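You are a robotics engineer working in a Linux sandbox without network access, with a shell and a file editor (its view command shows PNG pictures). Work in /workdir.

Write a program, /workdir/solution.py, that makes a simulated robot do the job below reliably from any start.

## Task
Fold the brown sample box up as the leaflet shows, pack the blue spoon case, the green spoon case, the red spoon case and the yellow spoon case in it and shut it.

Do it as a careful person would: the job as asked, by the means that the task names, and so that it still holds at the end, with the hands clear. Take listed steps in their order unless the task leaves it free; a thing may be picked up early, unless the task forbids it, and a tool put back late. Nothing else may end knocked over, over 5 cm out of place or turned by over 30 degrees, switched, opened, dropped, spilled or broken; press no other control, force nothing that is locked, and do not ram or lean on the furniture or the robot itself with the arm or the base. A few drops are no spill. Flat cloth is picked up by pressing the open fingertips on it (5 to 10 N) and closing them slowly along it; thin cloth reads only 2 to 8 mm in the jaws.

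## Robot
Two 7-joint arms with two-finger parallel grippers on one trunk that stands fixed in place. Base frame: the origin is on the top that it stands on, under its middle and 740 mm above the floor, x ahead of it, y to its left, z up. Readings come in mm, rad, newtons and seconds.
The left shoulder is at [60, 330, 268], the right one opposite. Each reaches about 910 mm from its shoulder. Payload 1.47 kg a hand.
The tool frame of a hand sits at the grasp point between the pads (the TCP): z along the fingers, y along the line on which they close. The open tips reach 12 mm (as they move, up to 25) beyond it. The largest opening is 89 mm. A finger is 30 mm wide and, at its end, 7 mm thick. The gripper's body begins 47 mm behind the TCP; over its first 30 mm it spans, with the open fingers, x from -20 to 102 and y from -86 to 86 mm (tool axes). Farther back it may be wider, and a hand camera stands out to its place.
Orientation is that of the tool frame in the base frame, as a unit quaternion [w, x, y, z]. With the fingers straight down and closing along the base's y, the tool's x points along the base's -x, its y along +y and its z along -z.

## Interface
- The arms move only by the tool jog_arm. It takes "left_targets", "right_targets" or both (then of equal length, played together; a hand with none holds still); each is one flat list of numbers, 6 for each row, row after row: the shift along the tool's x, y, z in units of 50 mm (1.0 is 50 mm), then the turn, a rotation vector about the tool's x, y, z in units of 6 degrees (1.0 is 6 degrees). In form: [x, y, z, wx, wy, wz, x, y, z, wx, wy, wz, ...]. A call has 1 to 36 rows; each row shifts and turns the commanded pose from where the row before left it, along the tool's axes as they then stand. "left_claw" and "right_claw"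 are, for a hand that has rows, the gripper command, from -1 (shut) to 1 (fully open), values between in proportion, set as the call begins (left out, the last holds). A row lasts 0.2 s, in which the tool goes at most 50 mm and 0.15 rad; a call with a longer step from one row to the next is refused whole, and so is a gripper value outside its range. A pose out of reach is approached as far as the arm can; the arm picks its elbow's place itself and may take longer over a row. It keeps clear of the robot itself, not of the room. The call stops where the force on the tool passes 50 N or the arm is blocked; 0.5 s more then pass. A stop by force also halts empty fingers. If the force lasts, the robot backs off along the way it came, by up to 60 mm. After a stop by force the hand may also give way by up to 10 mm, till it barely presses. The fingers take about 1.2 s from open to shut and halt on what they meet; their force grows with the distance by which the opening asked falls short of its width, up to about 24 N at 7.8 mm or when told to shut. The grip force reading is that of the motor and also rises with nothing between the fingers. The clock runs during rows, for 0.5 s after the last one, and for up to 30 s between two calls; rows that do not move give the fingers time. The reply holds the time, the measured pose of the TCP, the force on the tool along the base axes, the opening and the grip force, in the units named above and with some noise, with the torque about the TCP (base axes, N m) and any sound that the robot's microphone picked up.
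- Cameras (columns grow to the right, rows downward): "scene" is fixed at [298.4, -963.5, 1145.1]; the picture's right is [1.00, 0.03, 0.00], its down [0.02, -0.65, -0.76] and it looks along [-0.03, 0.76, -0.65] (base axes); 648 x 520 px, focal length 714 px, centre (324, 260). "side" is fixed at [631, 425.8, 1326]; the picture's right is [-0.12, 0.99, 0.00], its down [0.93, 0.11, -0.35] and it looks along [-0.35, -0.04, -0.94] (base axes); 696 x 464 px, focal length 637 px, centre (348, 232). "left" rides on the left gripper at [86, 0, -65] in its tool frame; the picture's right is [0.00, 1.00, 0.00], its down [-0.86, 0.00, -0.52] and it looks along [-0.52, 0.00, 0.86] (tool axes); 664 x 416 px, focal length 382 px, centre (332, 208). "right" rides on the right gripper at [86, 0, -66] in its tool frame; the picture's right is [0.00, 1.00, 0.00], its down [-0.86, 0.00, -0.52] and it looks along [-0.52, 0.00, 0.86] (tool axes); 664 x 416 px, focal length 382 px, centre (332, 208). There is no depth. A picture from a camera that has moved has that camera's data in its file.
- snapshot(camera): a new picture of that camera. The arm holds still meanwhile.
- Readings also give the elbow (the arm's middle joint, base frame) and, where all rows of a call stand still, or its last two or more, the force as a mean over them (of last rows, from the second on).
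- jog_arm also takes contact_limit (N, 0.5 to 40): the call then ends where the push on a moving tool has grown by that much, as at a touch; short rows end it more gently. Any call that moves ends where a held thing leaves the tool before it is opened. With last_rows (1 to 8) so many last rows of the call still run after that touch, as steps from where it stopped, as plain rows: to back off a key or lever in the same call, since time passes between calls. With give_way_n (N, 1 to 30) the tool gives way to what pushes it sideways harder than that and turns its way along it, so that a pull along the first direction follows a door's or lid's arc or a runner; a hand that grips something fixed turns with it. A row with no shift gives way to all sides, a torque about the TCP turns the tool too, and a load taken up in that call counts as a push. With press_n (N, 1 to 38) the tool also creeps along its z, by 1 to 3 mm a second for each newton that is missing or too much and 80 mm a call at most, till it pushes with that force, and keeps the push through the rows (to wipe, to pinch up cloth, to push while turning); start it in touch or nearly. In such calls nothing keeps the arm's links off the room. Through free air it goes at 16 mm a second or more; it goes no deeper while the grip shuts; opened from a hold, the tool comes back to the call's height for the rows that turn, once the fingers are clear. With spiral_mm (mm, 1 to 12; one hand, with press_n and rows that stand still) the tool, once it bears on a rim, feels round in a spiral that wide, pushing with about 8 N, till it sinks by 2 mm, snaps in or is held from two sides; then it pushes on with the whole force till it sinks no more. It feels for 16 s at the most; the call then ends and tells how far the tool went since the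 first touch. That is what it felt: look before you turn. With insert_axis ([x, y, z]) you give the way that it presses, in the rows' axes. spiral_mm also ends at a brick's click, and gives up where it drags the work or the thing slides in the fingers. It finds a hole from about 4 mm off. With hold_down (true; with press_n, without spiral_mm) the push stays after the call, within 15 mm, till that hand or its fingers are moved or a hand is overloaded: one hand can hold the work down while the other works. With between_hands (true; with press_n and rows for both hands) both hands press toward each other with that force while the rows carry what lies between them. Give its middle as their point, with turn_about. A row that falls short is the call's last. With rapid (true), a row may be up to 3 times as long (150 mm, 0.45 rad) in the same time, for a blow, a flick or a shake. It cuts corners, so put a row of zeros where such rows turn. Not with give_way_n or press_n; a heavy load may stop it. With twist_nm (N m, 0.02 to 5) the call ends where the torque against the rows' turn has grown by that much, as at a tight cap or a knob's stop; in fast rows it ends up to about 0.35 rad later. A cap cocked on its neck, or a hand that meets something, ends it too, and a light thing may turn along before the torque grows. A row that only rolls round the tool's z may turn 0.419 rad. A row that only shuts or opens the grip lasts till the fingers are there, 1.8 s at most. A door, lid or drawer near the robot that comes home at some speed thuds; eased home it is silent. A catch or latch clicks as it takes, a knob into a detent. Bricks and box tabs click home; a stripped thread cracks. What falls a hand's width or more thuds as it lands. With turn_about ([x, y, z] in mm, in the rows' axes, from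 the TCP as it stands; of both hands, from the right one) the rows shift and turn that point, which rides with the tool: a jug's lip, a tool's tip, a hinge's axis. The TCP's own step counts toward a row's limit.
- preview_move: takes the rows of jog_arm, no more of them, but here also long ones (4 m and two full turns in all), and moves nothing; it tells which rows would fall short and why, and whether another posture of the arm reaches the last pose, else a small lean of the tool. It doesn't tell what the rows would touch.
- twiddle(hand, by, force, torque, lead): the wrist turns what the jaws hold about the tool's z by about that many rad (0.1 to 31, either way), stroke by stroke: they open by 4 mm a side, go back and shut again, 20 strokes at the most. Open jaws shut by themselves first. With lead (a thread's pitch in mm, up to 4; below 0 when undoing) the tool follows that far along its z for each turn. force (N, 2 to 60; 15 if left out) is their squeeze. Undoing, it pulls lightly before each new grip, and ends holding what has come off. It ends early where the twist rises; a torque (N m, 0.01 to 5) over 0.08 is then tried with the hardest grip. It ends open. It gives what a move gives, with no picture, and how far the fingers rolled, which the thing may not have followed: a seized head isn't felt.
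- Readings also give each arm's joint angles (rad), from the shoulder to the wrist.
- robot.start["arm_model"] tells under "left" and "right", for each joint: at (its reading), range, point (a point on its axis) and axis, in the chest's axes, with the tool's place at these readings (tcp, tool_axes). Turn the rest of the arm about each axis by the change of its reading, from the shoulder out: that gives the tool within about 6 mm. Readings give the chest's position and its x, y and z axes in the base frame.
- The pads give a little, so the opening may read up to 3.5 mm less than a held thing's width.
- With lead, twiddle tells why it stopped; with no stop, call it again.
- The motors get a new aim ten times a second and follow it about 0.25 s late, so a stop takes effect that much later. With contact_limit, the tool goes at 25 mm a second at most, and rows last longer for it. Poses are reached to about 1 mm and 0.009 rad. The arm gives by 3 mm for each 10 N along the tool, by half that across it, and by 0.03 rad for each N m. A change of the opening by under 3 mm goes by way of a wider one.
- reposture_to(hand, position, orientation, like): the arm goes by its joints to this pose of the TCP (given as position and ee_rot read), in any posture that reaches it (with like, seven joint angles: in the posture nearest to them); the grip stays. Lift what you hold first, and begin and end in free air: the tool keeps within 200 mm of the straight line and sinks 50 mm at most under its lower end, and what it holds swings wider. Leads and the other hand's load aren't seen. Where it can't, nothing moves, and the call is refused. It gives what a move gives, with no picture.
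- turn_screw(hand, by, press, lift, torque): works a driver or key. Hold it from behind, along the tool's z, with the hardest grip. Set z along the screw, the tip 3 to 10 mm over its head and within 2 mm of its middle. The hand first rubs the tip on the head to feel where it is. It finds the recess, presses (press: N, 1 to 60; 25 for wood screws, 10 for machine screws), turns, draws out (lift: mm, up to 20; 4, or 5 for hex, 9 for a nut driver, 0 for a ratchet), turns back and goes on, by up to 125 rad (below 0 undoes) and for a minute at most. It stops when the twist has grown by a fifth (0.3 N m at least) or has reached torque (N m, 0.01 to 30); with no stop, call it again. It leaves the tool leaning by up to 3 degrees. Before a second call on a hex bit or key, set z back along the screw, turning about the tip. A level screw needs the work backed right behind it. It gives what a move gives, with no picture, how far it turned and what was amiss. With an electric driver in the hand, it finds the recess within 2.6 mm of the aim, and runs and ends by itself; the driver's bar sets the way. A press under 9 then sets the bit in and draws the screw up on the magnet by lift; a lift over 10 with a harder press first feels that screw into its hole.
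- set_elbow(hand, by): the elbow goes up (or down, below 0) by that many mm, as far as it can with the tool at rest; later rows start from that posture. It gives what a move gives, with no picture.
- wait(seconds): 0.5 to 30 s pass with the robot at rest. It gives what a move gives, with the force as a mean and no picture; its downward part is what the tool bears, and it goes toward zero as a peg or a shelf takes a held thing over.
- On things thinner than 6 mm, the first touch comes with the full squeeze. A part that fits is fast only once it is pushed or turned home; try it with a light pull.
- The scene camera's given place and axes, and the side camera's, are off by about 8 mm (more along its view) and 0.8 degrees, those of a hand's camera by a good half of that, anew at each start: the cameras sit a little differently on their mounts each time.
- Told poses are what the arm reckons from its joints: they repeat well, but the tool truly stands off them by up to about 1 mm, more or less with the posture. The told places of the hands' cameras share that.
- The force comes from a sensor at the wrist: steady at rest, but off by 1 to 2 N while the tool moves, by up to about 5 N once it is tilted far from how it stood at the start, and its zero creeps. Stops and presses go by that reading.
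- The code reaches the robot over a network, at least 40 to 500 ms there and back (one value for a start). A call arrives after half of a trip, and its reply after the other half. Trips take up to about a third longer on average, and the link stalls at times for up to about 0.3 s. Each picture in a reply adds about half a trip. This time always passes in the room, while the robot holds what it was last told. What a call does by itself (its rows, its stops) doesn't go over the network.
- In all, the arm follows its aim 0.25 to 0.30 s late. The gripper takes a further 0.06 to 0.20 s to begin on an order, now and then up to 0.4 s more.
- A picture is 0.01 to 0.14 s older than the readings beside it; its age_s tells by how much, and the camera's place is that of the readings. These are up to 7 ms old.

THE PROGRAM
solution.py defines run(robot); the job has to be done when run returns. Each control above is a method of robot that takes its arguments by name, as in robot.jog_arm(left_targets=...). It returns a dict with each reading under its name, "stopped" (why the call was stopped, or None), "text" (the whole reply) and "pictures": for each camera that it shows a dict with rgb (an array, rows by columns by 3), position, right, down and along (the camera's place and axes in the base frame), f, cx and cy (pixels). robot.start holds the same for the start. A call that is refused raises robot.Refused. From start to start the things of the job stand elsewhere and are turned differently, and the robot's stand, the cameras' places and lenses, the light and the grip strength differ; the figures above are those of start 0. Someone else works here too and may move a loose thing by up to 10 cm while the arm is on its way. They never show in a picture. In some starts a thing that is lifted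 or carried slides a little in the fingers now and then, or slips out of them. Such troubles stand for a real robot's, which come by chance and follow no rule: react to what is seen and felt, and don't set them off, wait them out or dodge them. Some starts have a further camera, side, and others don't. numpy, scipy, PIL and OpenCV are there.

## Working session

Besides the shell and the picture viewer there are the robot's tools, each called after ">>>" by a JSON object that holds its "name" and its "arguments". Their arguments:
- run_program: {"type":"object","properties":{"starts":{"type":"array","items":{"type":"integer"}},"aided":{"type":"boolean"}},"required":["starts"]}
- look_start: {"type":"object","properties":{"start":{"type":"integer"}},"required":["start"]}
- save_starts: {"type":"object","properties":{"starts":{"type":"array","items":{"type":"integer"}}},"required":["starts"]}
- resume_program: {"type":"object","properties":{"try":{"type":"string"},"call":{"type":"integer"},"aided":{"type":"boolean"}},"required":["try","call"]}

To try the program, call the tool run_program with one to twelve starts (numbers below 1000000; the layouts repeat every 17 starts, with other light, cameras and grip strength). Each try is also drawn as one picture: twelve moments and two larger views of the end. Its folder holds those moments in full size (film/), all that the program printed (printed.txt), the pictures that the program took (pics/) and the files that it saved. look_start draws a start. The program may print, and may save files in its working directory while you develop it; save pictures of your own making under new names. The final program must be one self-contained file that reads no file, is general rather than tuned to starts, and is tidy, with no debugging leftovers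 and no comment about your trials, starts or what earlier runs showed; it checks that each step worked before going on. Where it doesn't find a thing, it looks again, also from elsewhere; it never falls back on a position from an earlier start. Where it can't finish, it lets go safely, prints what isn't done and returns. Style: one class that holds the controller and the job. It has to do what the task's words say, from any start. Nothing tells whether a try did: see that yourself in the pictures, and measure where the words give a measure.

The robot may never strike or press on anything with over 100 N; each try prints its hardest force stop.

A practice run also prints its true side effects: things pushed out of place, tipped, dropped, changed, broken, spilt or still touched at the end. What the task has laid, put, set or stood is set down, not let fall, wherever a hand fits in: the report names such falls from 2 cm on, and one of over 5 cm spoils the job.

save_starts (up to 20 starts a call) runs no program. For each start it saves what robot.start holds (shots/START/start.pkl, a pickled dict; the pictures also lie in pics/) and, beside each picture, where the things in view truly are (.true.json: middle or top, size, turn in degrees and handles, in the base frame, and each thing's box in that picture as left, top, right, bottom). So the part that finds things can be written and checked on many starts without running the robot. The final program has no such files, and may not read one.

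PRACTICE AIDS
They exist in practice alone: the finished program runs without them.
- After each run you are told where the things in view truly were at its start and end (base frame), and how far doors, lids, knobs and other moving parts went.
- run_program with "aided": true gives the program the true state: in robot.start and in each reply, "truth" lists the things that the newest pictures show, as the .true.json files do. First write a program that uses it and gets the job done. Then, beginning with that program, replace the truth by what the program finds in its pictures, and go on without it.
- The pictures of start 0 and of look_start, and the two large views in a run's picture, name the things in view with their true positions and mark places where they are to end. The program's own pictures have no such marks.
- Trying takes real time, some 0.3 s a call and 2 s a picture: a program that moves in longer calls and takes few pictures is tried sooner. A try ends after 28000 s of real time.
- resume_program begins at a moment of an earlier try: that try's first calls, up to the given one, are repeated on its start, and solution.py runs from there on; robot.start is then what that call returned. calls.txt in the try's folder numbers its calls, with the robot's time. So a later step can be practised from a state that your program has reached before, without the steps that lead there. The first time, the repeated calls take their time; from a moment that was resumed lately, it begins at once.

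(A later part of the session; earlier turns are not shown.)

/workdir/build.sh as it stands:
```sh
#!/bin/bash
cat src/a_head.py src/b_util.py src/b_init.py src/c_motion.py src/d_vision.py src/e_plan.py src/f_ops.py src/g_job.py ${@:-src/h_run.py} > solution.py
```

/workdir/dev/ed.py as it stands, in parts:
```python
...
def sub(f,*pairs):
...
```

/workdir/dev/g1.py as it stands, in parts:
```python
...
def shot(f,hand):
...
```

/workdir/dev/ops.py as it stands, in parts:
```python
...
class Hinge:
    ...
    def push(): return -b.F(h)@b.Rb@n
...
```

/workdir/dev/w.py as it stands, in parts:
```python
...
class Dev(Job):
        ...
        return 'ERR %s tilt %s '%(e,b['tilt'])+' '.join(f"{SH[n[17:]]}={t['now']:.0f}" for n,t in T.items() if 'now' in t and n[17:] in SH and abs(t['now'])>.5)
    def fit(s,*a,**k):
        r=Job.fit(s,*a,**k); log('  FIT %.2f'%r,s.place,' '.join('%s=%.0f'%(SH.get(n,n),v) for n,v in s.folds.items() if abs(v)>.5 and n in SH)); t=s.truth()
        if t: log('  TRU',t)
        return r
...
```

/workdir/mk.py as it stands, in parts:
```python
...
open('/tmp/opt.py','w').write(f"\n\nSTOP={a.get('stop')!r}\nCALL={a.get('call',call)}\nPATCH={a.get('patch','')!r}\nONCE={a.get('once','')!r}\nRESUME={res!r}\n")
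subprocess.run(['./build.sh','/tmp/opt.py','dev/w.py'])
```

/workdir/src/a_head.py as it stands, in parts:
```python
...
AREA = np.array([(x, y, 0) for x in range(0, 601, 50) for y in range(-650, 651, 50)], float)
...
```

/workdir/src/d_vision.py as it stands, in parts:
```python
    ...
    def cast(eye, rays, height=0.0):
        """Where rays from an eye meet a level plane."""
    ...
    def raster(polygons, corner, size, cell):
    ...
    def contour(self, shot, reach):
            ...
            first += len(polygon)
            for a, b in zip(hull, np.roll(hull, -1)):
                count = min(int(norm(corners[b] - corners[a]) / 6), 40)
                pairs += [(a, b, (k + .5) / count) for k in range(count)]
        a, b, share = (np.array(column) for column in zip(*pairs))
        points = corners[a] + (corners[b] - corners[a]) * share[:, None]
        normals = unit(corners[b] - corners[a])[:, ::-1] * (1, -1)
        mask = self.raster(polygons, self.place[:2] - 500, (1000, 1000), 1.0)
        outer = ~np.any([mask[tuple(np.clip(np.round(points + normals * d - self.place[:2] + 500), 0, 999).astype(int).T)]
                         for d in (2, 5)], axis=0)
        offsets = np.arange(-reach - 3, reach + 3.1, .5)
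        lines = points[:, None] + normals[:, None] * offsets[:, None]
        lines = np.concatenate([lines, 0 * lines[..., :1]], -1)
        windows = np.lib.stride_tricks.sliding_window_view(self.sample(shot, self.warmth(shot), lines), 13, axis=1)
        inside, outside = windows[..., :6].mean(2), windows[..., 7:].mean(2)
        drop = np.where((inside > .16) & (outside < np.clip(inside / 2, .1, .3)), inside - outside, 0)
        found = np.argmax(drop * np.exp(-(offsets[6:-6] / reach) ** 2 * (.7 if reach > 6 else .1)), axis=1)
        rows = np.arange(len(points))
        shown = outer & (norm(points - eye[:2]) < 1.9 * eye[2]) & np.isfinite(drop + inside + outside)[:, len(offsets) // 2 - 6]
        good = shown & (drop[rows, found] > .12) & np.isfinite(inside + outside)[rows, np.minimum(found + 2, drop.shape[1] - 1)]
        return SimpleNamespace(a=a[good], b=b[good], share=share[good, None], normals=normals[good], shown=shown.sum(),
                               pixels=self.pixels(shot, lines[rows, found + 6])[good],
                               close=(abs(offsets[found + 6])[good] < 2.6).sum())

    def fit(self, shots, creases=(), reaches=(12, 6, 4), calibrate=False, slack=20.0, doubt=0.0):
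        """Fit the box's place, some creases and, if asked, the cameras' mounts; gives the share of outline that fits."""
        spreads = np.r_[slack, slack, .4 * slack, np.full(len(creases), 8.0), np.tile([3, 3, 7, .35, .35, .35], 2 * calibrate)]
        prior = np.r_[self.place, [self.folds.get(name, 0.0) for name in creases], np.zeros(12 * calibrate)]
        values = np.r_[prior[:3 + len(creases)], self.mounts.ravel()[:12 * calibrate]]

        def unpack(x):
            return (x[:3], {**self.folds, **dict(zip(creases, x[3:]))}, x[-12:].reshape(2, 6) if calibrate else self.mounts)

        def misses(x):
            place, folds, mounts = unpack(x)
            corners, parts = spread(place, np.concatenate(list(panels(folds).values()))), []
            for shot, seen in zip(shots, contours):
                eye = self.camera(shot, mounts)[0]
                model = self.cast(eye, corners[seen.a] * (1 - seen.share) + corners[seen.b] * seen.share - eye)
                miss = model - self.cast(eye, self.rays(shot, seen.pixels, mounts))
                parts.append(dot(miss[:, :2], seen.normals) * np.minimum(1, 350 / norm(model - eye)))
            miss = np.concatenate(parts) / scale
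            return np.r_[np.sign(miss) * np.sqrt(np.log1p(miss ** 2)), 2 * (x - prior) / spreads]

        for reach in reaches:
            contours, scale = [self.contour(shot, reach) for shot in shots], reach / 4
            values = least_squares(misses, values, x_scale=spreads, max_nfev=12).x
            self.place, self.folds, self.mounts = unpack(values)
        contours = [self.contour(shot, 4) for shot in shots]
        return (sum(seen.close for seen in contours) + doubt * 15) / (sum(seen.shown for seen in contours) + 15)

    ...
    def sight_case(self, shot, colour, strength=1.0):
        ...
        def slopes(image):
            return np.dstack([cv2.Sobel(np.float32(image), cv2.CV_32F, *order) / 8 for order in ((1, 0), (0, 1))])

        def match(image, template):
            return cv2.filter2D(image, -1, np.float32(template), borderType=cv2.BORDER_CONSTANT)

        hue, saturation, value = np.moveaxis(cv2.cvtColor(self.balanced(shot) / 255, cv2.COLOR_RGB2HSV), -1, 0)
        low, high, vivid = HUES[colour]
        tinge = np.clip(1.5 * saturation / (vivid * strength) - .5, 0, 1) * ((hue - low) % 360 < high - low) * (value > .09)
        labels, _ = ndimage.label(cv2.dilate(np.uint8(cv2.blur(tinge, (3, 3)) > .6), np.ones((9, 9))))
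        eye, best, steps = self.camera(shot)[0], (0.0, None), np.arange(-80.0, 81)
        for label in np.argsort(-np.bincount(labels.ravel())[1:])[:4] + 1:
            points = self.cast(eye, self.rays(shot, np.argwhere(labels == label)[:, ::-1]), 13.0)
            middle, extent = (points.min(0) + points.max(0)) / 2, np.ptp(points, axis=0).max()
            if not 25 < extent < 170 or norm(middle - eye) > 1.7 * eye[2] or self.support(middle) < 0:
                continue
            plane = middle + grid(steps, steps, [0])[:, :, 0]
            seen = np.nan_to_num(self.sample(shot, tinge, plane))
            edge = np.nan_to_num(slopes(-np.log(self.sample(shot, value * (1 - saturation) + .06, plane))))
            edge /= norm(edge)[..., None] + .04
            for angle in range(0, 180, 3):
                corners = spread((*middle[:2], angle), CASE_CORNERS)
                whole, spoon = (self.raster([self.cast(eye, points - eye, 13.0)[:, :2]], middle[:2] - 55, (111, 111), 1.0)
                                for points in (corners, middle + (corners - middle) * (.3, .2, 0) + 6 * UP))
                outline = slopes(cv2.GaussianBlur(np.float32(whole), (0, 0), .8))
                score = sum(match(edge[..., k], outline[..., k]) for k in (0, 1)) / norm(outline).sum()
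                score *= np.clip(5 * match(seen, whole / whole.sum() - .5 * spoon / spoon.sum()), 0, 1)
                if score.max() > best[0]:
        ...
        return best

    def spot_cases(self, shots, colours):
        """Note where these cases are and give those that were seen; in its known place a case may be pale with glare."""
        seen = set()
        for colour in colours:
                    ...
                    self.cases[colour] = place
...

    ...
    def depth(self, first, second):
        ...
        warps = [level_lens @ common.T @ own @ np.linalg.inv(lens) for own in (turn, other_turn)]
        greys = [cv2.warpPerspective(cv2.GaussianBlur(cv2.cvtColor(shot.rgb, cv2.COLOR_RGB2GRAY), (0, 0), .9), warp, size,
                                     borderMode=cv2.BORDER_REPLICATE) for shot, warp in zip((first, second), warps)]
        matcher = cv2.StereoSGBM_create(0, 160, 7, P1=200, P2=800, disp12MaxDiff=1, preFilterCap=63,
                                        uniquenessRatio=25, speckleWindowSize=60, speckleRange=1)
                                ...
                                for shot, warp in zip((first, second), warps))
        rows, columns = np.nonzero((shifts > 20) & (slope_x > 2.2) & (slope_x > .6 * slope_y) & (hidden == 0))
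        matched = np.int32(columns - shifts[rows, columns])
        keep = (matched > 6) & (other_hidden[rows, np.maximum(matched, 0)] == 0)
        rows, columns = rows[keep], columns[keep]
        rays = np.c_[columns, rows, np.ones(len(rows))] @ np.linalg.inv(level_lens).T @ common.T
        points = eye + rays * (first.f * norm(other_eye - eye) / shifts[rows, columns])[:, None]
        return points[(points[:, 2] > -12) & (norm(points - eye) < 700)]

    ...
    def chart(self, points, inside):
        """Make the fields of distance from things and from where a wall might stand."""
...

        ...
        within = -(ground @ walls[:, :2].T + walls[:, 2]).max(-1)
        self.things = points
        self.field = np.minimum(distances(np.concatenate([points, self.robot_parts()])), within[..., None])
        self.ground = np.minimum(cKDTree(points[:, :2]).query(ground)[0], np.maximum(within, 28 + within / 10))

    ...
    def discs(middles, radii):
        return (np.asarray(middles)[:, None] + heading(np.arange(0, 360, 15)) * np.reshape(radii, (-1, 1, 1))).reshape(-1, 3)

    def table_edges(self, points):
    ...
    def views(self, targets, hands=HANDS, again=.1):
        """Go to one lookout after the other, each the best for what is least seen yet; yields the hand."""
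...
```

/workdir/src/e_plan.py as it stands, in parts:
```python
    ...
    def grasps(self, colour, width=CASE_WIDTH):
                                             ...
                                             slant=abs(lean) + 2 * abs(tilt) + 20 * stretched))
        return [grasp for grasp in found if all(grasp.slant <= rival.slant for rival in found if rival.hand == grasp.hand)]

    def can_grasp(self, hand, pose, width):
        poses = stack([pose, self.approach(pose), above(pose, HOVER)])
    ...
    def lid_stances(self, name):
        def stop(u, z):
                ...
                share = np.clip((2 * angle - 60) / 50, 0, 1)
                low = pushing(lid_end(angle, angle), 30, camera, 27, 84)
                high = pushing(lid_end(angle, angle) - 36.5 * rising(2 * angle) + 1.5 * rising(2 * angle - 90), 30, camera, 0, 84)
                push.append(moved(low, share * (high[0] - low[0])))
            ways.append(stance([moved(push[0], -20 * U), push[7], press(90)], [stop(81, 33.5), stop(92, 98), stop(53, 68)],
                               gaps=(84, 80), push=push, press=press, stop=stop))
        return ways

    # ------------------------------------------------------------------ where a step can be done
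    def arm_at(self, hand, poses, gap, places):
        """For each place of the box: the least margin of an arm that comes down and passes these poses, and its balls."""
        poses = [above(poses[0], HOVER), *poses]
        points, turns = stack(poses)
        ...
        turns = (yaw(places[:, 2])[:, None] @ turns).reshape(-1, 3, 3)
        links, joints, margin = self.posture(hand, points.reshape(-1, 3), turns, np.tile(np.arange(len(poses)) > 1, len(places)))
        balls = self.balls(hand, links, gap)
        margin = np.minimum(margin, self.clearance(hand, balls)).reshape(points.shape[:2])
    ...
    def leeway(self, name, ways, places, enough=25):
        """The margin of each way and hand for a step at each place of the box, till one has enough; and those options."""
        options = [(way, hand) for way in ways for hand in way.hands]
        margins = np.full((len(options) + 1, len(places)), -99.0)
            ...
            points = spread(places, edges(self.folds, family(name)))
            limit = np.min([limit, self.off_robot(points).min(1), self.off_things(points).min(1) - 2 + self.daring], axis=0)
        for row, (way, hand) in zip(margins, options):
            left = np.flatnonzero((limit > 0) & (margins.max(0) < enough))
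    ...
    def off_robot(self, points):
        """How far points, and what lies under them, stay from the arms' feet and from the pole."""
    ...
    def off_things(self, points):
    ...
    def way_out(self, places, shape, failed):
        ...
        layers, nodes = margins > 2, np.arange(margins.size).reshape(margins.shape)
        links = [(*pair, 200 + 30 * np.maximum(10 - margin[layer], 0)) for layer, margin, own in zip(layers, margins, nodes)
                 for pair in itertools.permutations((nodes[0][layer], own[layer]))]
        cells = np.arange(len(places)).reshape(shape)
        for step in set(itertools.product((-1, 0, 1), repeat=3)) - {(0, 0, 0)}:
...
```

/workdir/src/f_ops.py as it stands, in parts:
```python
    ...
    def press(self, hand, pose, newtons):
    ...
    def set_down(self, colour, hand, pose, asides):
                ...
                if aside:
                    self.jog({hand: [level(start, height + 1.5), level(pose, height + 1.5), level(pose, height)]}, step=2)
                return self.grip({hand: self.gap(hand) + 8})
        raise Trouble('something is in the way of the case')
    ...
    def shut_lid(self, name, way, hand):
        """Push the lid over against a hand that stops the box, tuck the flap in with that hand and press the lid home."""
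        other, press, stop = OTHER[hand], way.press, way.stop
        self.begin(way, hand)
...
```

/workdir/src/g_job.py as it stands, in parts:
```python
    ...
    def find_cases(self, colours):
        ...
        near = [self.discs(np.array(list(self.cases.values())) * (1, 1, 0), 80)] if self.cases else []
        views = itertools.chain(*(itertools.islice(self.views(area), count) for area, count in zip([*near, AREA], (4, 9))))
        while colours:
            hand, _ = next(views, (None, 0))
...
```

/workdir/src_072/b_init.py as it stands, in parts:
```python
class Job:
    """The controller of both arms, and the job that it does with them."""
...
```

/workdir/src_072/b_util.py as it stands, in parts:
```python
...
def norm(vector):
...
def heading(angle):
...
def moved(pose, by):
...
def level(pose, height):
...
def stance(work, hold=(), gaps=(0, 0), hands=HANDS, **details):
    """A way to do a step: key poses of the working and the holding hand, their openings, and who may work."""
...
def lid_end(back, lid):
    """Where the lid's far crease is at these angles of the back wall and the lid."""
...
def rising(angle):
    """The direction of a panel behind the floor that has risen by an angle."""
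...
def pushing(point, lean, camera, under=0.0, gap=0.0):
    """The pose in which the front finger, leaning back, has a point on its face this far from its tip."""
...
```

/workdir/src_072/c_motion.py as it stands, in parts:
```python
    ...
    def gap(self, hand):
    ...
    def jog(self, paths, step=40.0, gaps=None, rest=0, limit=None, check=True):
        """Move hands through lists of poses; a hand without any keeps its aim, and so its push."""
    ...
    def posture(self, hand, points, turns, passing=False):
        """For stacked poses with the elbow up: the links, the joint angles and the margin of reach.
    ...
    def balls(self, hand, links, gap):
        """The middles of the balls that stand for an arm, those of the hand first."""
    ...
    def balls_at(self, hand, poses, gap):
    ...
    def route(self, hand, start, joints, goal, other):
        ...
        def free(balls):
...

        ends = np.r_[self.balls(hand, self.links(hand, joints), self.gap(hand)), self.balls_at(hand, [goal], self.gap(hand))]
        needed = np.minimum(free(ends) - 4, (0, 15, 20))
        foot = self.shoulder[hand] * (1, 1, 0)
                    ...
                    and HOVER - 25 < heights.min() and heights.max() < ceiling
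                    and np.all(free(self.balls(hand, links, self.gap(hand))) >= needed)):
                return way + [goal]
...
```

```bash
cd /workdir; cat > /tmp/e3.py <<'EOF'
exec(open('dev/ed.py').read())
sub('c_motion.py',
('''        ends = np.r_[self.balls(hand, self.links(hand, joints), self.gap(hand)), self.balls_at(hand, [goal], self.gap(hand))]
''','''        gap = self.gap(hand)
        ends = np.r_[self.balls(hand, self.links(hand, joints), gap), self.balls_at(hand, [goal], gap)]
'''),
("np.all(free(self.balls(hand, links, self.gap(hand))) >= needed)","np.all(free(self.balls(hand, links, gap)) >= needed)"))
sub('d_vision.py',
('''        outer = ~np.any([mask[tuple(np.clip(np.round(points + normals * d - self.place[:2] + 500), 0, 999).astype(int).T)]
                         for d in (2, 5)], axis=0)
''','''        beyond = points + normals * [[[2]], [[5]]] - self.place[:2] + 500
        outer = ~mask[tuple(np.clip(np.round(beyond), 0, 999).astype(int).T)].any(1)
'''),
('''        rows = np.arange(len(points))
        shown = outer & (norm(points - eye[:2]) < 1.9 * eye[2]) & np.isfinite(drop + inside + outside)[:, len(offsets) // 2 - 6]
        good = shown & (drop[rows, found] > .12) & np.isfinite(inside + outside)[rows, np.minimum(found + 2, drop.shape[1] - 1)]
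''','''        each, clear = np.arange(len(points)), np.isfinite(inside + outside)
        shown = outer & (norm(points - eye[:2]) < 1.9 * eye[2]) & clear[:, len(offsets) // 2 - 6]
        good = shown & (drop[each, found] > .12) & clear[each, np.minimum(found + 2, drop.shape[1] - 1)]
'''),
("lines[rows, found + 6]","lines[each, found + 6]"),
('''        """Fit the box's place, some creases and, if asked, the cameras' mounts; gives the share of outline that fits."""
        spreads = np.r_[slack, slack, .4 * slack, np.full(len(creases), 8.0), np.tile([3, 3, 7, .35, .35, .35], 2 * calibrate)]
''','''        """Fit the box's place, some creases and, if asked, the cameras' mounts; gives the outline's share that fits."""
        spreads = np.r_[slack, slack, .4 * slack, np.full(len(creases), 8.0),
                        np.tile([3, 3, 7, .35, .35, .35], 2 * calibrate)]
'''),
('''            return (x[:3], {**self.folds, **dict(zip(creases, x[3:]))}, x[-12:].reshape(2, 6) if calibrate else self.mounts)
''','''            mounts = x[-12:].reshape(2, 6) if calibrate else self.mounts
            return x[:3], {**self.folds, **dict(zip(creases, x[3:]))}, mounts
'''),
('''        tinge = np.clip(1.5 * saturation / (vivid * strength) - .5, 0, 1) * ((hue - low) % 360 < high - low) * (value > .09)
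''','''        tinge = np.clip(1.5 * saturation / (vivid * strength) - .5, 0, 1)
        tinge *= ((hue - low) % 360 < high - low) & (value > .09)
'''),
('''                whole, spoon = (self.raster([self.cast(eye, points - eye, 13.0)[:, :2]], middle[:2] - 55, (111, 111), 1.0)
''','''                whole, spoon = (self.raster([self.cast(eye, points - eye, 13)[:, :2]], middle[:2] - 55, (111, 111), 1)
'''),
('''        """Note where these cases are and give those that were seen; in its known place a case may be pale with glare."""
''','''        """Note where these cases are and give those that were seen; in its known place a case may look pale."""
'''),
('''        greys = [cv2.warpPerspective(cv2.GaussianBlur(cv2.cvtColor(shot.rgb, cv2.COLOR_RGB2GRAY), (0, 0), .9), warp, size,
                                     borderMode=cv2.BORDER_REPLICATE) for shot, warp in zip((first, second), warps)]
''','''        greys = [cv2.GaussianBlur(cv2.cvtColor(shot.rgb, cv2.COLOR_RGB2GRAY), (0, 0), .9) for shot in (first, second)]
        greys = [cv2.warpPerspective(*pair, size, borderMode=cv2.BORDER_REPLICATE) for pair in zip(greys, warps)]
'''),
('''        rows, columns = np.nonzero((shifts > 20) & (slope_x > 2.2) & (slope_x > .6 * slope_y) & (hidden == 0))
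        matched = np.int32(columns - shifts[rows, columns])
        keep = (matched > 6) & (other_hidden[rows, np.maximum(matched, 0)] == 0)
        rows, columns = rows[keep], columns[keep]
        rays = np.c_[columns, rows, np.ones(len(rows))] @ np.linalg.inv(level_lens).T @ common.T
        points = eye + rays * (first.f * norm(other_eye - eye) / shifts[rows, columns])[:, None]
''','''        y, x = np.nonzero((shifts > 20) & (slope_x > 2.2) & (slope_x > .6 * slope_y) & (hidden == 0))
        matched = np.int32(x - shifts[y, x])
        keep = (matched > 6) & (other_hidden[y, np.maximum(matched, 0)] == 0)
        y, x = y[keep], x[keep]
        rays = np.c_[x, y, np.ones(len(x))] @ np.linalg.inv(level_lens).T @ common.T
        points = eye + rays * (first.f * norm(other_eye - eye) / shifts[y, x])[:, None]
'''),
('''        return (np.asarray(middles)[:, None] + heading(np.arange(0, 360, 15)) * np.reshape(radii, (-1, 1, 1))).reshape(-1, 3)
''','''        circles = heading(np.arange(0, 360, 15)) * np.reshape(radii, (-1, 1, 1))
        return (np.asarray(middles)[:, None] + circles).reshape(-1, 3)
'''),
("        self.things = points\n",""))
sub('e_plan.py',
('''        return [grasp for grasp in found if all(grasp.slant <= rival.slant for rival in found if rival.hand == grasp.hand)]
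''','''        return [grasp for grasp in found
                if all(grasp.slant <= rival.slant for rival in found if rival.hand == grasp.hand)]
'''),
('''                low = pushing(lid_end(angle, angle), 30, camera, 27, 84)
                high = pushing(lid_end(angle, angle) - 36.5 * rising(2 * angle) + 1.5 * rising(2 * angle - 90), 30, camera, 0, 84)
''','''                end = lid_end(angle, angle)
                low = pushing(end, 30, camera, 27, 84)
                high = pushing(end - 36.5 * rising(2 * angle) + 1.5 * rising(2 * angle - 90), 30, camera, 0, 84)
'''),
('''            ways.append(stance([moved(push[0], -20 * U), push[7], press(90)], [stop(81, 33.5), stop(92, 98), stop(53, 68)],
                               gaps=(84, 80), push=push, press=press, stop=stop))
''','''            ways.append(stance([moved(push[0], -20 * U), push[7], press(90)],
                               [stop(81, 33.5), stop(92, 98), stop(53, 68)],
                               gaps=(84, 80), push=push, press=press, stop=stop))
'''),
('''        """For each place of the box: the least margin of an arm that comes down and passes these poses, and its balls."""
''','''        """For each place of the box: the least margin of an arm that comes down through these poses, and its balls."""
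'''),
('''        links, joints, margin = self.posture(hand, points.reshape(-1, 3), turns, np.tile(np.arange(len(poses)) > 1, len(places)))
''','''        passing = np.tile(np.arange(len(poses)) > 1, len(places))
        links, joints, margin = self.posture(hand, points.reshape(-1, 3), turns, passing)
'''),
('''        """The margin of each way and hand for a step at each place of the box, till one has enough; and those options."""
''','''        """The margin of each way and hand for a step at each place of the box, till one has enough; and the options."""
'''),
('''            limit = np.min([limit, self.off_robot(points).min(1), self.off_things(points).min(1) - 2 + self.daring], axis=0)
''','''            free = np.minimum(self.off_robot(points), self.off_things(points) - 2 + self.daring)
            limit = np.minimum(limit, free.min(1))
'''),
('''        links = [(*pair, 200 + 30 * np.maximum(10 - margin[layer], 0)) for layer, margin, own in zip(layers, margins, nodes)
''','''        links = [(*pair, 200 + 30 * np.maximum(10 - margin[layer], 0))
                 for layer, margin, own in zip(layers, margins, nodes)
'''))
sub('f_ops.py',
('''                    self.jog({hand: [level(start, height + 1.5), level(pose, height + 1.5), level(pose, height)]}, step=2)
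''','''                    across = [level(start, height + 1.5), level(pose, height + 1.5), level(pose, height)]
                    self.jog({hand: across}, step=2)
'''),
('''        """Push the lid over against a hand that stops the box, tuck the flap in with that hand and press the lid home."""
''','''        """Push the lid over against a hand that stops the box, tuck the flap in with that hand, press the lid home."""
'''))
sub('g_job.py',
('''        views = itertools.chain(*(itertools.islice(self.views(area), count) for area, count in zip([*near, AREA], (4, 9))))
''','''        views = itertools.chain(*(itertools.islice(self.views(area), 4) for area in near),
                                itertools.islice(self.views(AREA), 9))
'''))
s=open('dev/w.py').read()
s=s.replace("    def fit(s,*a,**k):","    def chart(s,points,inside): s.things=points; Job.chart(s,points,inside)\n    def fit(s,*a,**k):",1)
open('dev/w.py','w').write(s)
EOF
python /tmp/e3.py; ./build.sh; awk 'length>120 {print FILENAME": "FNR": "$0}' src/*.py; python - <<'EOF'
import numpy as np
p=np.random.rand(5,2); n=np.random.rand(5,2); b=p+n*[[[2]],[[5]]]; m=np.random.randint(0,2,(9,9)).astype(np.uint8)
a1=~np.any([m[tuple(np.round(p+n*d).astype(int).T)] for d in (2,5)],axis=0); a2=~m[tuple(np.round(b).astype(int).T)].any(1); print(a1,a2)
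EOF
python mk.py
```

```text
[False False False False False] [False False False False False]
```

>>> {"name": "run_program", "arguments": {"starts": [51,52,53,54,55,59,60,62,63,64,66,68], "aided": true}}

```text
start 51: the program ran to its end; ended at 1226 s after 607 calls; force stops 0; side effects: none; picture: runs/079_start51/film.png
truly, at the start (base frame, mm): brown sample box middle [269.0, 130.0, 2.0], turned 102.0 degrees; blue spoon case middle [264.0, 371.0, 14.0], turned 82.0 degrees; brown sample box inside top [267.0, 130.0, 3.0], turned 102.0 degrees; green spoon case middle [282.0, 467.0, 14.0], turned 77.0 degrees; red spoon case middle [191.0, 384.0, 14.0], turned 75.0 degrees; yellow spoon case middle [209.0, 481.0, 14.0], turned 81.0 degrees; brown sample box left front ear middle [384.0, 38.0, 2.0], turned to -0.0 degrees (shut 90.0, open 0.0); brown sample box inner wall middle [409.0, 161.0, 2.0], turned to -0.0 degrees (shut 90.0, open 0.0); brown sample box left side middle [293.0, 18.0, 2.0], turned to 0.0 degrees (shut 90.0, open 0.0); brown sample box wall top middle [383.0, 156.0, 2.0], turned to -0.0 degrees (shut 90.0, open 0.0); blue t-shirt middle [19.0, 701.0, 22.0], its own corners (two of the hem, then the upper outer ends) [[-140.0, 810.0, 40.0], [130.0, 801.0, 34.0], [176.0, 678.0, 20.0], [-119.0, 655.0, 36.0]], the middle of its top edge [54.0, 576.0, 44.0], 23% lying open; brown sample box front wall middle [357.0, 150.0, 2.0], turned to -0.0 degrees (shut 90.0, open 0.0); laundry basket middle [15.0, 700.0, 25.0], turned 90.0 degrees; brown sample box left back ear middle [206.0, -1.0, 2.0], turned to 0.0 degrees (shut 90.0, open 0.0); brown sample box right front ear middle [334.0, 263.0, 2.0], turned to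 -0.0 degrees (shut 90.0, open 0.0); brown sample box back wall middle [180.0, 111.0, 2.0], turned to -0.0 degrees (shut 90.0, open 0.0)
truly, at the end (base frame, mm): brown sample box middle [286.0, -10.0, 2.0], turned -177.0 degrees; blue spoon case middle [247.0, -47.0, 13.0], turned 3.0 degrees; brown sample box inside top [286.0, -12.0, 3.0], turned -177.0 degrees; green spoon case middle [331.0, -41.0, 13.0], turned 4.0 degrees; red spoon case middle [235.0, 11.0, 13.0], turned 4.0 degrees; yellow spoon case middle [328.0, 16.0, 13.0], turned -177.0 degrees; brown sample box wall top middle [282.0, 53.0, 49.0], turned to 86.7 degrees (shut 90.0, open 0.0); brown sample box lid middle [286.0, -17.0, 48.0], turned to 92.9 degrees (shut 90.0, open 0.0); brown sample box back wall middle [289.0, -78.0, 25.0], turned to 87.3 degrees (shut 90.0, open 0.0); brown sample box lid flap middle [283.0, 45.0, 29.0], turned to 86.7 degrees (shut 90.0, open 0.0); brown sample box front wall middle [282.0, 57.0, 25.0], turned to 89.4 degrees (shut 90.0, open 0.0); brown sample box inner wall middle [282.0, 49.0, 26.0], turned to 92.5 degrees (shut 90.0, open 0.0); brown sample box right back ear middle [224.0, -77.0, 25.0], turned to 89.4 degrees (shut 90.0, open 0.0); brown sample box left back ear middle [354.0, -70.0, 25.0], turned to 89.4 degrees (shut 90.0, open 0.0); brown sample box right front ear middle [220.0, 50.0, 25.0], turned to 89.6 degrees (shut 90.0, open 0.0); brown sample box left front ear middle [345.0, 57.0, 25.0], turned to 89.6 degrees (shut 90.0, open 0.0)
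truly, parts that move: brown sample box left front ear turns from 90 (shut) to 0 (open) degrees: -0 at the start, -50.7 to 151 on the way, 89.6 at the end; brown sample box inner wall turns from 90 (shut) to 0 (open) degrees: -0 at the start, -5.5 to 108.5 on the way, 92.5 at the end; brown sample box left side turns from 90 (shut) to 0 (open) degrees: 0 at the start, 0 to 153.9 on the way, 89.2 at the end; brown sample box wall top turns from 90 (shut) to 0 (open) degrees: -0 at the start, -0 to 98.5 on the way, 86.7 at the end; brown sample box front wall turns from 90 (shut) to 0 (open) degrees: -0 at the start, -0.1 to 91 on the way, 89.4 at the end; brown sample box left back ear turns from 90 (shut) to 0 (open) degrees: 0 at the start, -50.6 to 153.9 on the way, 89.4 at the end; brown sample box right front ear turns from 90 (shut) to 0 (open) degrees: -0 at the start, -52.2 to 149.7 on the way, 89.6 at the end; brown sample box back wall turns from 90 (shut) to 0 (open) degrees: -0 at the start, -0.5 to 90.6 on the way, 87.3 at the end
The box is folded, packed and shut.

start 52: the program ran to its end; ended at 1080 s after 607 calls; force stops 0; side effects: none; picture: runs/079_start52/film.png
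truly, at the start (base frame, mm): brown sample box middle [200.0, 258.0, 2.0], turned 99.0 degrees; blue spoon case middle [324.0, 514.0, 14.0], turned 88.0 degrees; brown sample box inside top [198.0, 258.0, 3.0], turned 99.0 degrees; green spoon case middle [334.0, 611.0, 14.0], turned 83.0 degrees; red spoon case middle [251.0, 521.0, 14.0], turned 81.0 degrees; yellow spoon case middle [260.0, 618.0, 14.0], turned 87.0 degrees; blue t-shirt middle [19.0, 751.0, 22.0], its own corners (two of the hem, then the upper outer ends) [[-140.0, 860.0, 40.0], [130.0, 851.0, 34.0], [176.0, 728.0, 20.0], [-119.0, 705.0, 36.0]], the middle of its top edge [54.0, 626.0, 44.0], 23% lying open; laundry basket middle [15.0, 750.0, 25.0], turned 90.0 degrees; brown sample box left front ear middle [310.0, 160.0, 2.0], turned to -0.0 degrees (shut 90.0, open 0.0); brown sample box inner wall middle [342.0, 282.0, 2.0], turned to 0.0 degrees (shut 90.0, open 0.0); steel tray middle [292.0, 566.0, 6.0], turned 85.0 degrees; brown sample box left side middle [219.0, 145.0, 2.0], turned to 0.0 degrees (shut 90.0, open 0.0); brown sample box wall top middle [316.0, 277.0, 2.0], turned to -0.0 degrees (shut 90.0, open 0.0)
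truly, at the end (base frame, mm): brown sample box middle [319.0, 229.0, 2.0], turned -173.0 degrees; blue spoon case middle [361.0, 200.0, 13.0], turned 6.0 degrees; brown sample box inside top [319.0, 227.0, 3.0], turned -173.0 degrees; green spoon case middle [357.0, 256.0, 13.0], turned 7.0 degrees; red spoon case middle [283.0, 191.0, 13.0], turned 6.0 degrees; yellow spoon case middle [271.0, 247.0, 13.0], turned 6.0 degrees; brown sample box wall top middle [311.0, 292.0, 49.0], turned to 81.4 degrees (shut 90.0, open 0.0); brown sample box lid flap middle [312.0, 284.0, 30.0], turned to 87.2 degrees (shut 90.0, open 0.0); brown sample box front wall middle [311.0, 295.0, 25.0], turned to 89.4 degrees (shut 90.0, open 0.0); brown sample box inner wall middle [312.0, 288.0, 26.0], turned to 97.6 degrees (shut 90.0, open 0.0); brown sample box left front ear middle [373.0, 299.0, 25.0], turned to 89.6 degrees (shut 90.0, open 0.0); brown sample box right front ear middle [249.0, 285.0, 25.0], turned to 89.6 degrees (shut 90.0, open 0.0); brown sample box lid middle [319.0, 222.0, 49.0], turned to 92.4 degrees (shut 90.0, open 0.0); brown sample box left lid wing middle [405.0, 235.0, 31.0], turned to 92.3 degrees (shut 90.0, open 0.0); brown sample box right lid wing middle [233.0, 215.0, 31.0], turned to 90.3 degrees (shut 90.0, open 0.0); brown sample box left side middle [410.0, 240.0, 25.0], turned to 89.2 degrees (shut 90.0, open 0.0)
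truly, parts that move: brown sample box left front ear turns from 90 (shut) to 0 (open) degrees: -0 at the start, -61 to 150.9 on the way, 89.6 at the end; brown sample box inner wall turns from 90 (shut) to 0 (open) degrees: 0 at the start, -3.4 to 108.4 on the way, 97.6 at the end; brown sample box left side turns from 90 (shut) to 0 (open) degrees: 0 at the start, 0 to 156.8 on the way, 89.2 at the end; brown sample box wall top turns from 90 (shut) to 0 (open) degrees: -0 at the start, -0 to 97.3 on the way, 81.4 at the end; brown sample box left back ear turns from 90 (shut) to 0 (open) degrees: 0 at the start, -61 to 153 on the way, 89.5 at the end; brown sample box front wall turns from 90 (shut) to 0 (open) degrees: -0 at the start, -0.1 to 90.7 on the way, 89.4 at the end; brown sample box left lid wing turns from 90 (shut) to 0 (open) degrees: 0 at the start, 0 to 167 on the way, 92.3 at the end; brown sample box right side turns from 90 (shut) to 0 (open) degrees: 0 at the start, 0 to 155.3 on the way, 89.1 at the end
The box is folded, packed and shut.

start 53: the program ran to its end; ended at 1106 s after 662 calls; force stops 0; side effects: none; picture: runs/079_start53/film.png
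truly, at the start (base frame, mm): brown sample box middle [252.0, -396.0, 2.0], turned -25.0 degrees; blue spoon case middle [480.0, -476.0, 14.0], turned -114.0 degrees; brown sample box inside top [252.0, -395.0, 3.0], turned -25.0 degrees; green spoon case middle [435.0, -563.0, 14.0], turned -119.0 degrees; red spoon case middle [546.0, -510.0, 14.0], turned -121.0 degrees; yellow spoon case middle [501.0, -597.0, 14.0], turned -115.0 degrees; box leaflet middle [589.0, -83.0, 133.0], turned -46.0 degrees; brown sample box lid flap middle [359.0, -164.0, 2.0], turned to 0.0 degrees (shut 90.0, open 0.0); brown sample box right front ear middle [317.0, -529.0, 2.0], turned to -0.0 degrees (shut 90.0, open 0.0); brown sample box right side middle [356.0, -445.0, 2.0], turned to 0.0 degrees (shut 90.0, open 0.0); steel tray middle [490.0, -537.0, 6.0], turned -117.0 degrees; brown sample box front wall middle [214.0, -478.0, 2.0], turned to -0.0 degrees (shut 90.0, open 0.0); brown sample box wall top middle [203.0, -503.0, 2.0], turned to -0.0 degrees (shut 90.0, open 0.0); brown sample box right back ear middle [394.0, -363.0, 2.0], turned to 0.0 degrees (shut 90.0, open 0.0); brown sample box inner wall middle [191.0, -527.0, 2.0], turned to -0.0 degrees (shut 90.0, open 0.0); brown sample box lid middle [325.0, -237.0, 2.0], turned to -0.0 degrees (shut 90.0, open 0.0)
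truly, at the end (base frame, mm): brown sample box middle [262.0, -188.0, 2.0], turned -115.0 degrees; blue spoon case middle [309.0, -165.0, 13.0], turned -115.0 degrees; brown sample box inside top [263.0, -189.0, 3.0], turned -115.0 degrees; green spoon case middle [258.0, -141.0, 13.0], turned -115.0 degrees; red spoon case middle [274.0, -239.0, 13.0], turned -115.0 degrees; yellow spoon case middle [222.0, -218.0, 13.0], turned -115.0 degrees; brown sample box wall top middle [204.0, -161.0, 49.0], turned to 85.7 degrees (shut 90.0, open 0.0); brown sample box front wall middle [201.0, -160.0, 25.0], turned to 89.4 degrees (shut 90.0, open 0.0); brown sample box lid flap middle [212.0, -165.0, 28.0], turned to 86.4 degrees (shut 90.0, open 0.0); brown sample box inner wall middle [208.0, -163.0, 26.0], turned to 93.4 degrees (shut 90.0, open 0.0); brown sample box right front ear middle [178.0, -218.0, 25.0], turned to 89.6 degrees (shut 90.0, open 0.0); brown sample box left front ear middle [231.0, -105.0, 25.0], turned to 89.6 degrees (shut 90.0, open 0.0); brown sample box lid middle [268.0, -191.0, 48.0], turned to 93.2 degrees (shut 90.0, open 0.0); brown sample box right lid wing middle [229.0, -269.0, 30.0], turned to 90.0 degrees (shut 90.0, open 0.0); brown sample box left lid wing middle [303.0, -112.0, 30.0], turned to 89.6 degrees (shut 90.0, open 0.0); brown sample box right side middle [223.0, -271.0, 25.0], turned to 89.3 degrees (shut 90.0, open 0.0)
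truly, parts that move: brown sample box lid flap turns from 90 (shut) to 0 (open) degrees: 0 at the start, 0 to 143.4 on the way, 86.4 at the end; brown sample box right front ear turns from 90 (shut) to 0 (open) degrees: -0 at the start, -45.1 to 153.2 on the way, 89.6 at the end; brown sample box right side turns from 90 (shut) to 0 (open) degrees: 0 at the start, 0 to 152.1 on the way, 89.3 at the end; brown sample box front wall turns from 90 (shut) to 0 (open) degrees: -0 at the start, -0 to 89.9 on the way, 89.4 at the end; brown sample box wall top turns from 90 (shut) to 0 (open) degrees: -0 at the start, -0 to 97.4 on the way, 85.7 at the end; brown sample box right back ear turns from 90 (shut) to 0 (open) degrees: 0 at the start, -45.1 to 154 on the way, 89.5 at the end; brown sample box inner wall turns from 90 (shut) to 0 (open) degrees: -0 at the start, -5.4 to 107.9 on the way, 93.4 at the end; brown sample box lid turns from 90 (shut) to 0 (open) degrees: -0 at the start, -0.5 to 93.2 on the way, 93.2 at the end
Trying the blue again: stopped in row 6 (right hand): the force on the tool changed by as much as was asked; the commanded pose now lies on the row's line, as far along as the tool got.
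Trying the lid again: stopped in row 4 (right hand): the arm was blocked; the commanded pose is now the measured one.
The box is folded, packed and shut.

start 54: the program ran to its end; ended at 1080 s after 658 calls; force stops 0; side effects: none; picture: runs/079_start54/film.png
truly, at the start (base frame, mm): brown sample box middle [166.0, -41.0, 2.0], turned 117.0 degrees; blue spoon case middle [252.0, 225.0, 14.0], turned 89.0 degrees; brown sample box inside top [164.0, -42.0, 3.0], turned 117.0 degrees; green spoon case middle [259.0, 323.0, 14.0], turned 84.0 degrees; red spoon case middle [178.0, 231.0, 14.0], turned 82.0 degrees; yellow spoon case middle [185.0, 329.0, 14.0], turned 88.0 degrees; brown sample box inner wall middle [293.0, 25.0, 2.0], turned to 0.0 degrees (shut 90.0, open 0.0); brown sample box wall top middle [270.0, 13.0, 2.0], turned to -0.0 degrees (shut 90.0, open 0.0); brown sample box front wall middle [246.0, 1.0, 2.0], turned to -0.0 degrees (shut 90.0, open 0.0); brown sample box left front ear middle [301.0, -101.0, 2.0], turned to -0.0 degrees (shut 90.0, open 0.0); brown sample box right front ear middle [195.0, 104.0, 2.0], turned to -0.0 degrees (shut 90.0, open 0.0); steel tray middle [219.0, 277.0, 6.0], turned 86.0 degrees; brown sample box left side middle [219.0, -143.0, 2.0], turned to 0.0 degrees (shut 90.0, open 0.0); brown sample box right side middle [113.0, 61.0, 2.0], turned to 0.0 degrees (shut 90.0, open 0.0)
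truly, at the end (base frame, mm): brown sample box middle [283.0, -318.0, 2.0], turned -10.0 degrees; blue spoon case middle [248.0, -274.0, 13.0], turned 169.0 degrees; brown sample box inside top [284.0, -316.0, 3.0], turned -10.0 degrees; green spoon case middle [227.0, -329.0, 13.0], turned -11.0 degrees; red spoon case middle [330.0, -293.0, 13.0], turned -11.0 degrees; yellow spoon case middle [320.0, -348.0, 13.0], turned -11.0 degrees; brown sample box wall top middle [272.0, -380.0, 49.0], turned to 87.6 degrees (shut 90.0, open 0.0); brown sample box lid middle [285.0, -311.0, 49.0], turned to 92.6 degrees (shut 90.0, open 0.0); brown sample box back wall middle [296.0, -251.0, 25.0], turned to 87.3 degrees (shut 90.0, open 0.0); brown sample box lid flap middle [273.0, -372.0, 29.0], turned to 86.9 degrees (shut 90.0, open 0.0); brown sample box front wall middle [271.0, -384.0, 25.0], turned to 89.4 degrees (shut 90.0, open 0.0); brown sample box inner wall middle [272.0, -377.0, 26.0], turned to 91.6 degrees (shut 90.0, open 0.0); brown sample box left back ear middle [230.0, -244.0, 25.0], turned to 89.4 degrees (shut 90.0, open 0.0); brown sample box right back ear middle [359.0, -267.0, 25.0], turned to 89.4 degrees (shut 90.0, open 0.0); brown sample box left front ear middle [210.0, -369.0, 25.0], turned to 89.6 degrees (shut 90.0, open 0.0); brown sample box right front ear middle [333.0, -392.0, 25.0], turned to 89.6 degrees (shut 90.0, open 0.0)
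truly, parts that move: brown sample box inner wall turns from 90 (shut) to 0 (open) degrees: 0 at the start, -5.8 to 109 on the way, 91.6 at the end; brown sample box wall top turns from 90 (shut) to 0 (open) degrees: -0 at the start, -0 to 98.9 on the way, 87.6 at the end; brown sample box front wall turns from 90 (shut) to 0 (open) degrees: -0 at the start, -0.1 to 90.7 on the way, 89.4 at the end; brown sample box left front ear turns from 90 (shut) to 0 (open) degrees: -0 at the start, -24.7 to 151.7 on the way, 89.6 at the end; brown sample box right front ear turns from 90 (shut) to 0 (open) degrees: -0 at the start, -72.2 to 153.7 on the way, 89.6 at the end; brown sample box left side turns from 90 (shut) to 0 (open) degrees: 0 at the start, 0 to 145.8 on the way, 89.2 at the end; brown sample box right side turns from 90 (shut) to 0 (open) degrees: 0 at the start, 0 to 159.8 on the way, 89.1 at the end; brown sample box left back ear turns from 90 (shut) to 0 (open) degrees: 0 at the start, -24.7 to 153.3 on the way, 89.4 at the end
Trying the red again: stopped in row 6 (left hand): the force on the tool changed by as much as was asked; the commanded pose now lies on the row's line, as far along as the tool got.
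The box is folded, packed and shut.

start 55: the program ran to its end; ended at 1170 s after 649 calls; force stops 0; side effects: none; picture: runs/079_start55/film.png
truly, at the start (base frame, mm): brown sample box middle [153.0, 76.0, 2.0], turned 109.0 degrees; blue spoon case middle [251.0, 322.0, 14.0], turned 89.0 degrees; brown sample box inside top [152.0, 76.0, 3.0], turned 109.0 degrees; green spoon case middle [257.0, 419.0, 14.0], turned 84.0 degrees; red spoon case middle [177.0, 326.0, 14.0], turned 82.0 degrees; yellow spoon case middle [183.0, 424.0, 14.0], turned 88.0 degrees; blue t-shirt middle [-31.0, 651.0, 22.0], its own corners (two of the hem, then the upper outer ends) [[-190.0, 760.0, 40.0], [80.0, 751.0, 34.0], [126.0, 628.0, 20.0], [-169.0, 605.0, 36.0]], the middle of its top edge [4.0, 526.0, 44.0], 23% lying open; laundry basket middle [-35.0, 650.0, 25.0], turned 90.0 degrees; brown sample box left front ear middle [278.0, -2.0, 2.0], turned to -0.0 degrees (shut 90.0, open 0.0); brown sample box inner wall middle [289.0, 123.0, 2.0], turned to 0.0 degrees (shut 90.0, open 0.0); brown sample box wall top middle [264.0, 115.0, 2.0], turned to -0.0 degrees (shut 90.0, open 0.0); brown sample box front wall middle [239.0, 106.0, 2.0], turned to -0.0 degrees (shut 90.0, open 0.0); steel tray middle [217.0, 373.0, 6.0], turned 86.0 degrees; brown sample box left side middle [191.0, -32.0, 2.0], turned to 0.0 degrees (shut 90.0, open 0.0); brown sample box right front ear middle [203.0, 215.0, 2.0], turned to -0.0 degrees (shut 90.0, open 0.0); brown sample box left back ear middle [106.0, -62.0, 2.0], turned to 0.0 degrees (shut 90.0, open 0.0)
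truly, at the end (base frame, mm): brown sample box middle [275.0, 8.0, 2.0], turned -173.0 degrees; blue spoon case middle [231.0, -25.0, 13.0], turned 8.0 degrees; brown sample box inside top [276.0, 6.0, 3.0], turned -173.0 degrees; green spoon case middle [222.0, 25.0, 13.0], turned 7.0 degrees; red spoon case middle [324.0, -21.0, 13.0], turned 9.0 degrees; yellow spoon case middle [314.0, 37.0, 13.0], turned -173.0 degrees; brown sample box wall top middle [267.0, 71.0, 49.0], turned to 87.5 degrees (shut 90.0, open 0.0); brown sample box front wall middle [267.0, 74.0, 25.0], turned to 89.4 degrees (shut 90.0, open 0.0); brown sample box lid flap middle [268.0, 63.0, 28.0], turned to 86.3 degrees (shut 90.0, open 0.0); brown sample box inner wall middle [268.0, 67.0, 26.0], turned to 91.6 degrees (shut 90.0, open 0.0); brown sample box right front ear middle [205.0, 63.0, 25.0], turned to 89.6 degrees (shut 90.0, open 0.0); brown sample box left front ear middle [329.0, 78.0, 25.0], turned to 89.6 degrees (shut 90.0, open 0.0); brown sample box lid middle [276.0, 1.0, 48.0], turned to 93.4 degrees (shut 90.0, open 0.0); brown sample box right lid wing middle [190.0, -8.0, 30.0], turned to 92.0 degrees (shut 90.0, open 0.0); brown sample box left lid wing middle [362.0, 14.0, 30.0], turned to 91.5 degrees (shut 90.0, open 0.0); brown sample box right side middle [184.0, -4.0, 25.0], turned to 89.3 degrees (shut 90.0, open 0.0)
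truly, parts that move: brown sample box left front ear turns from 90 (shut) to 0 (open) degrees: -0 at the start, -59.7 to 152.1 on the way, 89.6 at the end; brown sample box inner wall turns from 90 (shut) to 0 (open) degrees: 0 at the start, -5.9 to 108.9 on the way, 91.6 at the end; brown sample box wall top turns from 90 (shut) to 0 (open) degrees: -0 at the start, -0 to 98.7 on the way, 87.5 at the end; brown sample box front wall turns from 90 (shut) to 0 (open) degrees: -0 at the start, -0 to 90.7 on the way, 89.4 at the end; brown sample box left side turns from 90 (shut) to 0 (open) degrees: 0 at the start, 0 to 156.4 on the way, 89.3 at the end; brown sample box right front ear turns from 90 (shut) to 0 (open) degrees: -0 at the start, -71.3 to 153 on the way, 89.6 at the end; brown sample box left back ear turns from 90 (shut) to 0 (open) degrees: 0 at the start, -59.6 to 154.6 on the way, 89.5 at the end; brown sample box back wall turns from 90 (shut) to 0 (open) degrees: -0 at the start, -0.4 to 90.6 on the way, 87.4 at the end
The box is folded, packed and shut.

start 59: the program ran to its end; ended at 1149 s after 699 calls; force stops 1, the hardest at 50 N; side effects: none; picture: runs/079_start59/film.png
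truly, at the start (base frame, mm): brown sample box middle [64.0, -163.0, 2.0], turned -86.0 degrees; blue spoon case middle [103.0, -537.0, 14.0], turned 0.0 degrees; brown sample box inside top [66.0, -163.0, 3.0], turned -86.0 degrees; green spoon case middle [201.0, -543.0, 14.0], turned -5.0 degrees; red spoon case middle [108.0, -463.0, 14.0], turned -7.0 degrees; yellow spoon case middle [205.0, -469.0, 14.0], turned -1.0 degrees; box leaflet middle [491.0, -116.0, 133.0], turned -74.0 degrees; brown sample box lid flap middle [319.0, -145.0, 2.0], turned to 0.0 degrees (shut 90.0, open 0.0); blue t-shirt middle [281.0, -751.0, 22.0], its own corners (two of the hem, then the upper outer ends) [[440.0, -860.0, 40.0], [171.0, -851.0, 34.0], [124.0, -728.0, 20.0], [419.0, -705.0, 36.0]], the middle of its top edge [246.0, -626.0, 44.0], 23% lying open; brown sample box left lid wing middle [234.0, -46.0, 2.0], turned to 0.0 degrees (shut 90.0, open 0.0); laundry basket middle [285.0, -750.0, 25.0], turned -90.0 degrees; brown sample box lid middle [239.0, -151.0, 2.0], turned to -0.0 degrees (shut 90.0, open 0.0); steel tray middle [154.0, -503.0, 6.0], turned -3.0 degrees; brown sample box left back ear middle [145.0, -42.0, 2.0], turned to 0.0 degrees (shut 90.0, open 0.0); brown sample box right lid wing middle [249.0, -255.0, 2.0], turned to 0.0 degrees (shut 90.0, open 0.0); brown sample box back wall middle [154.0, -157.0, 2.0], turned to -0.0 degrees (shut 90.0, open 0.0)
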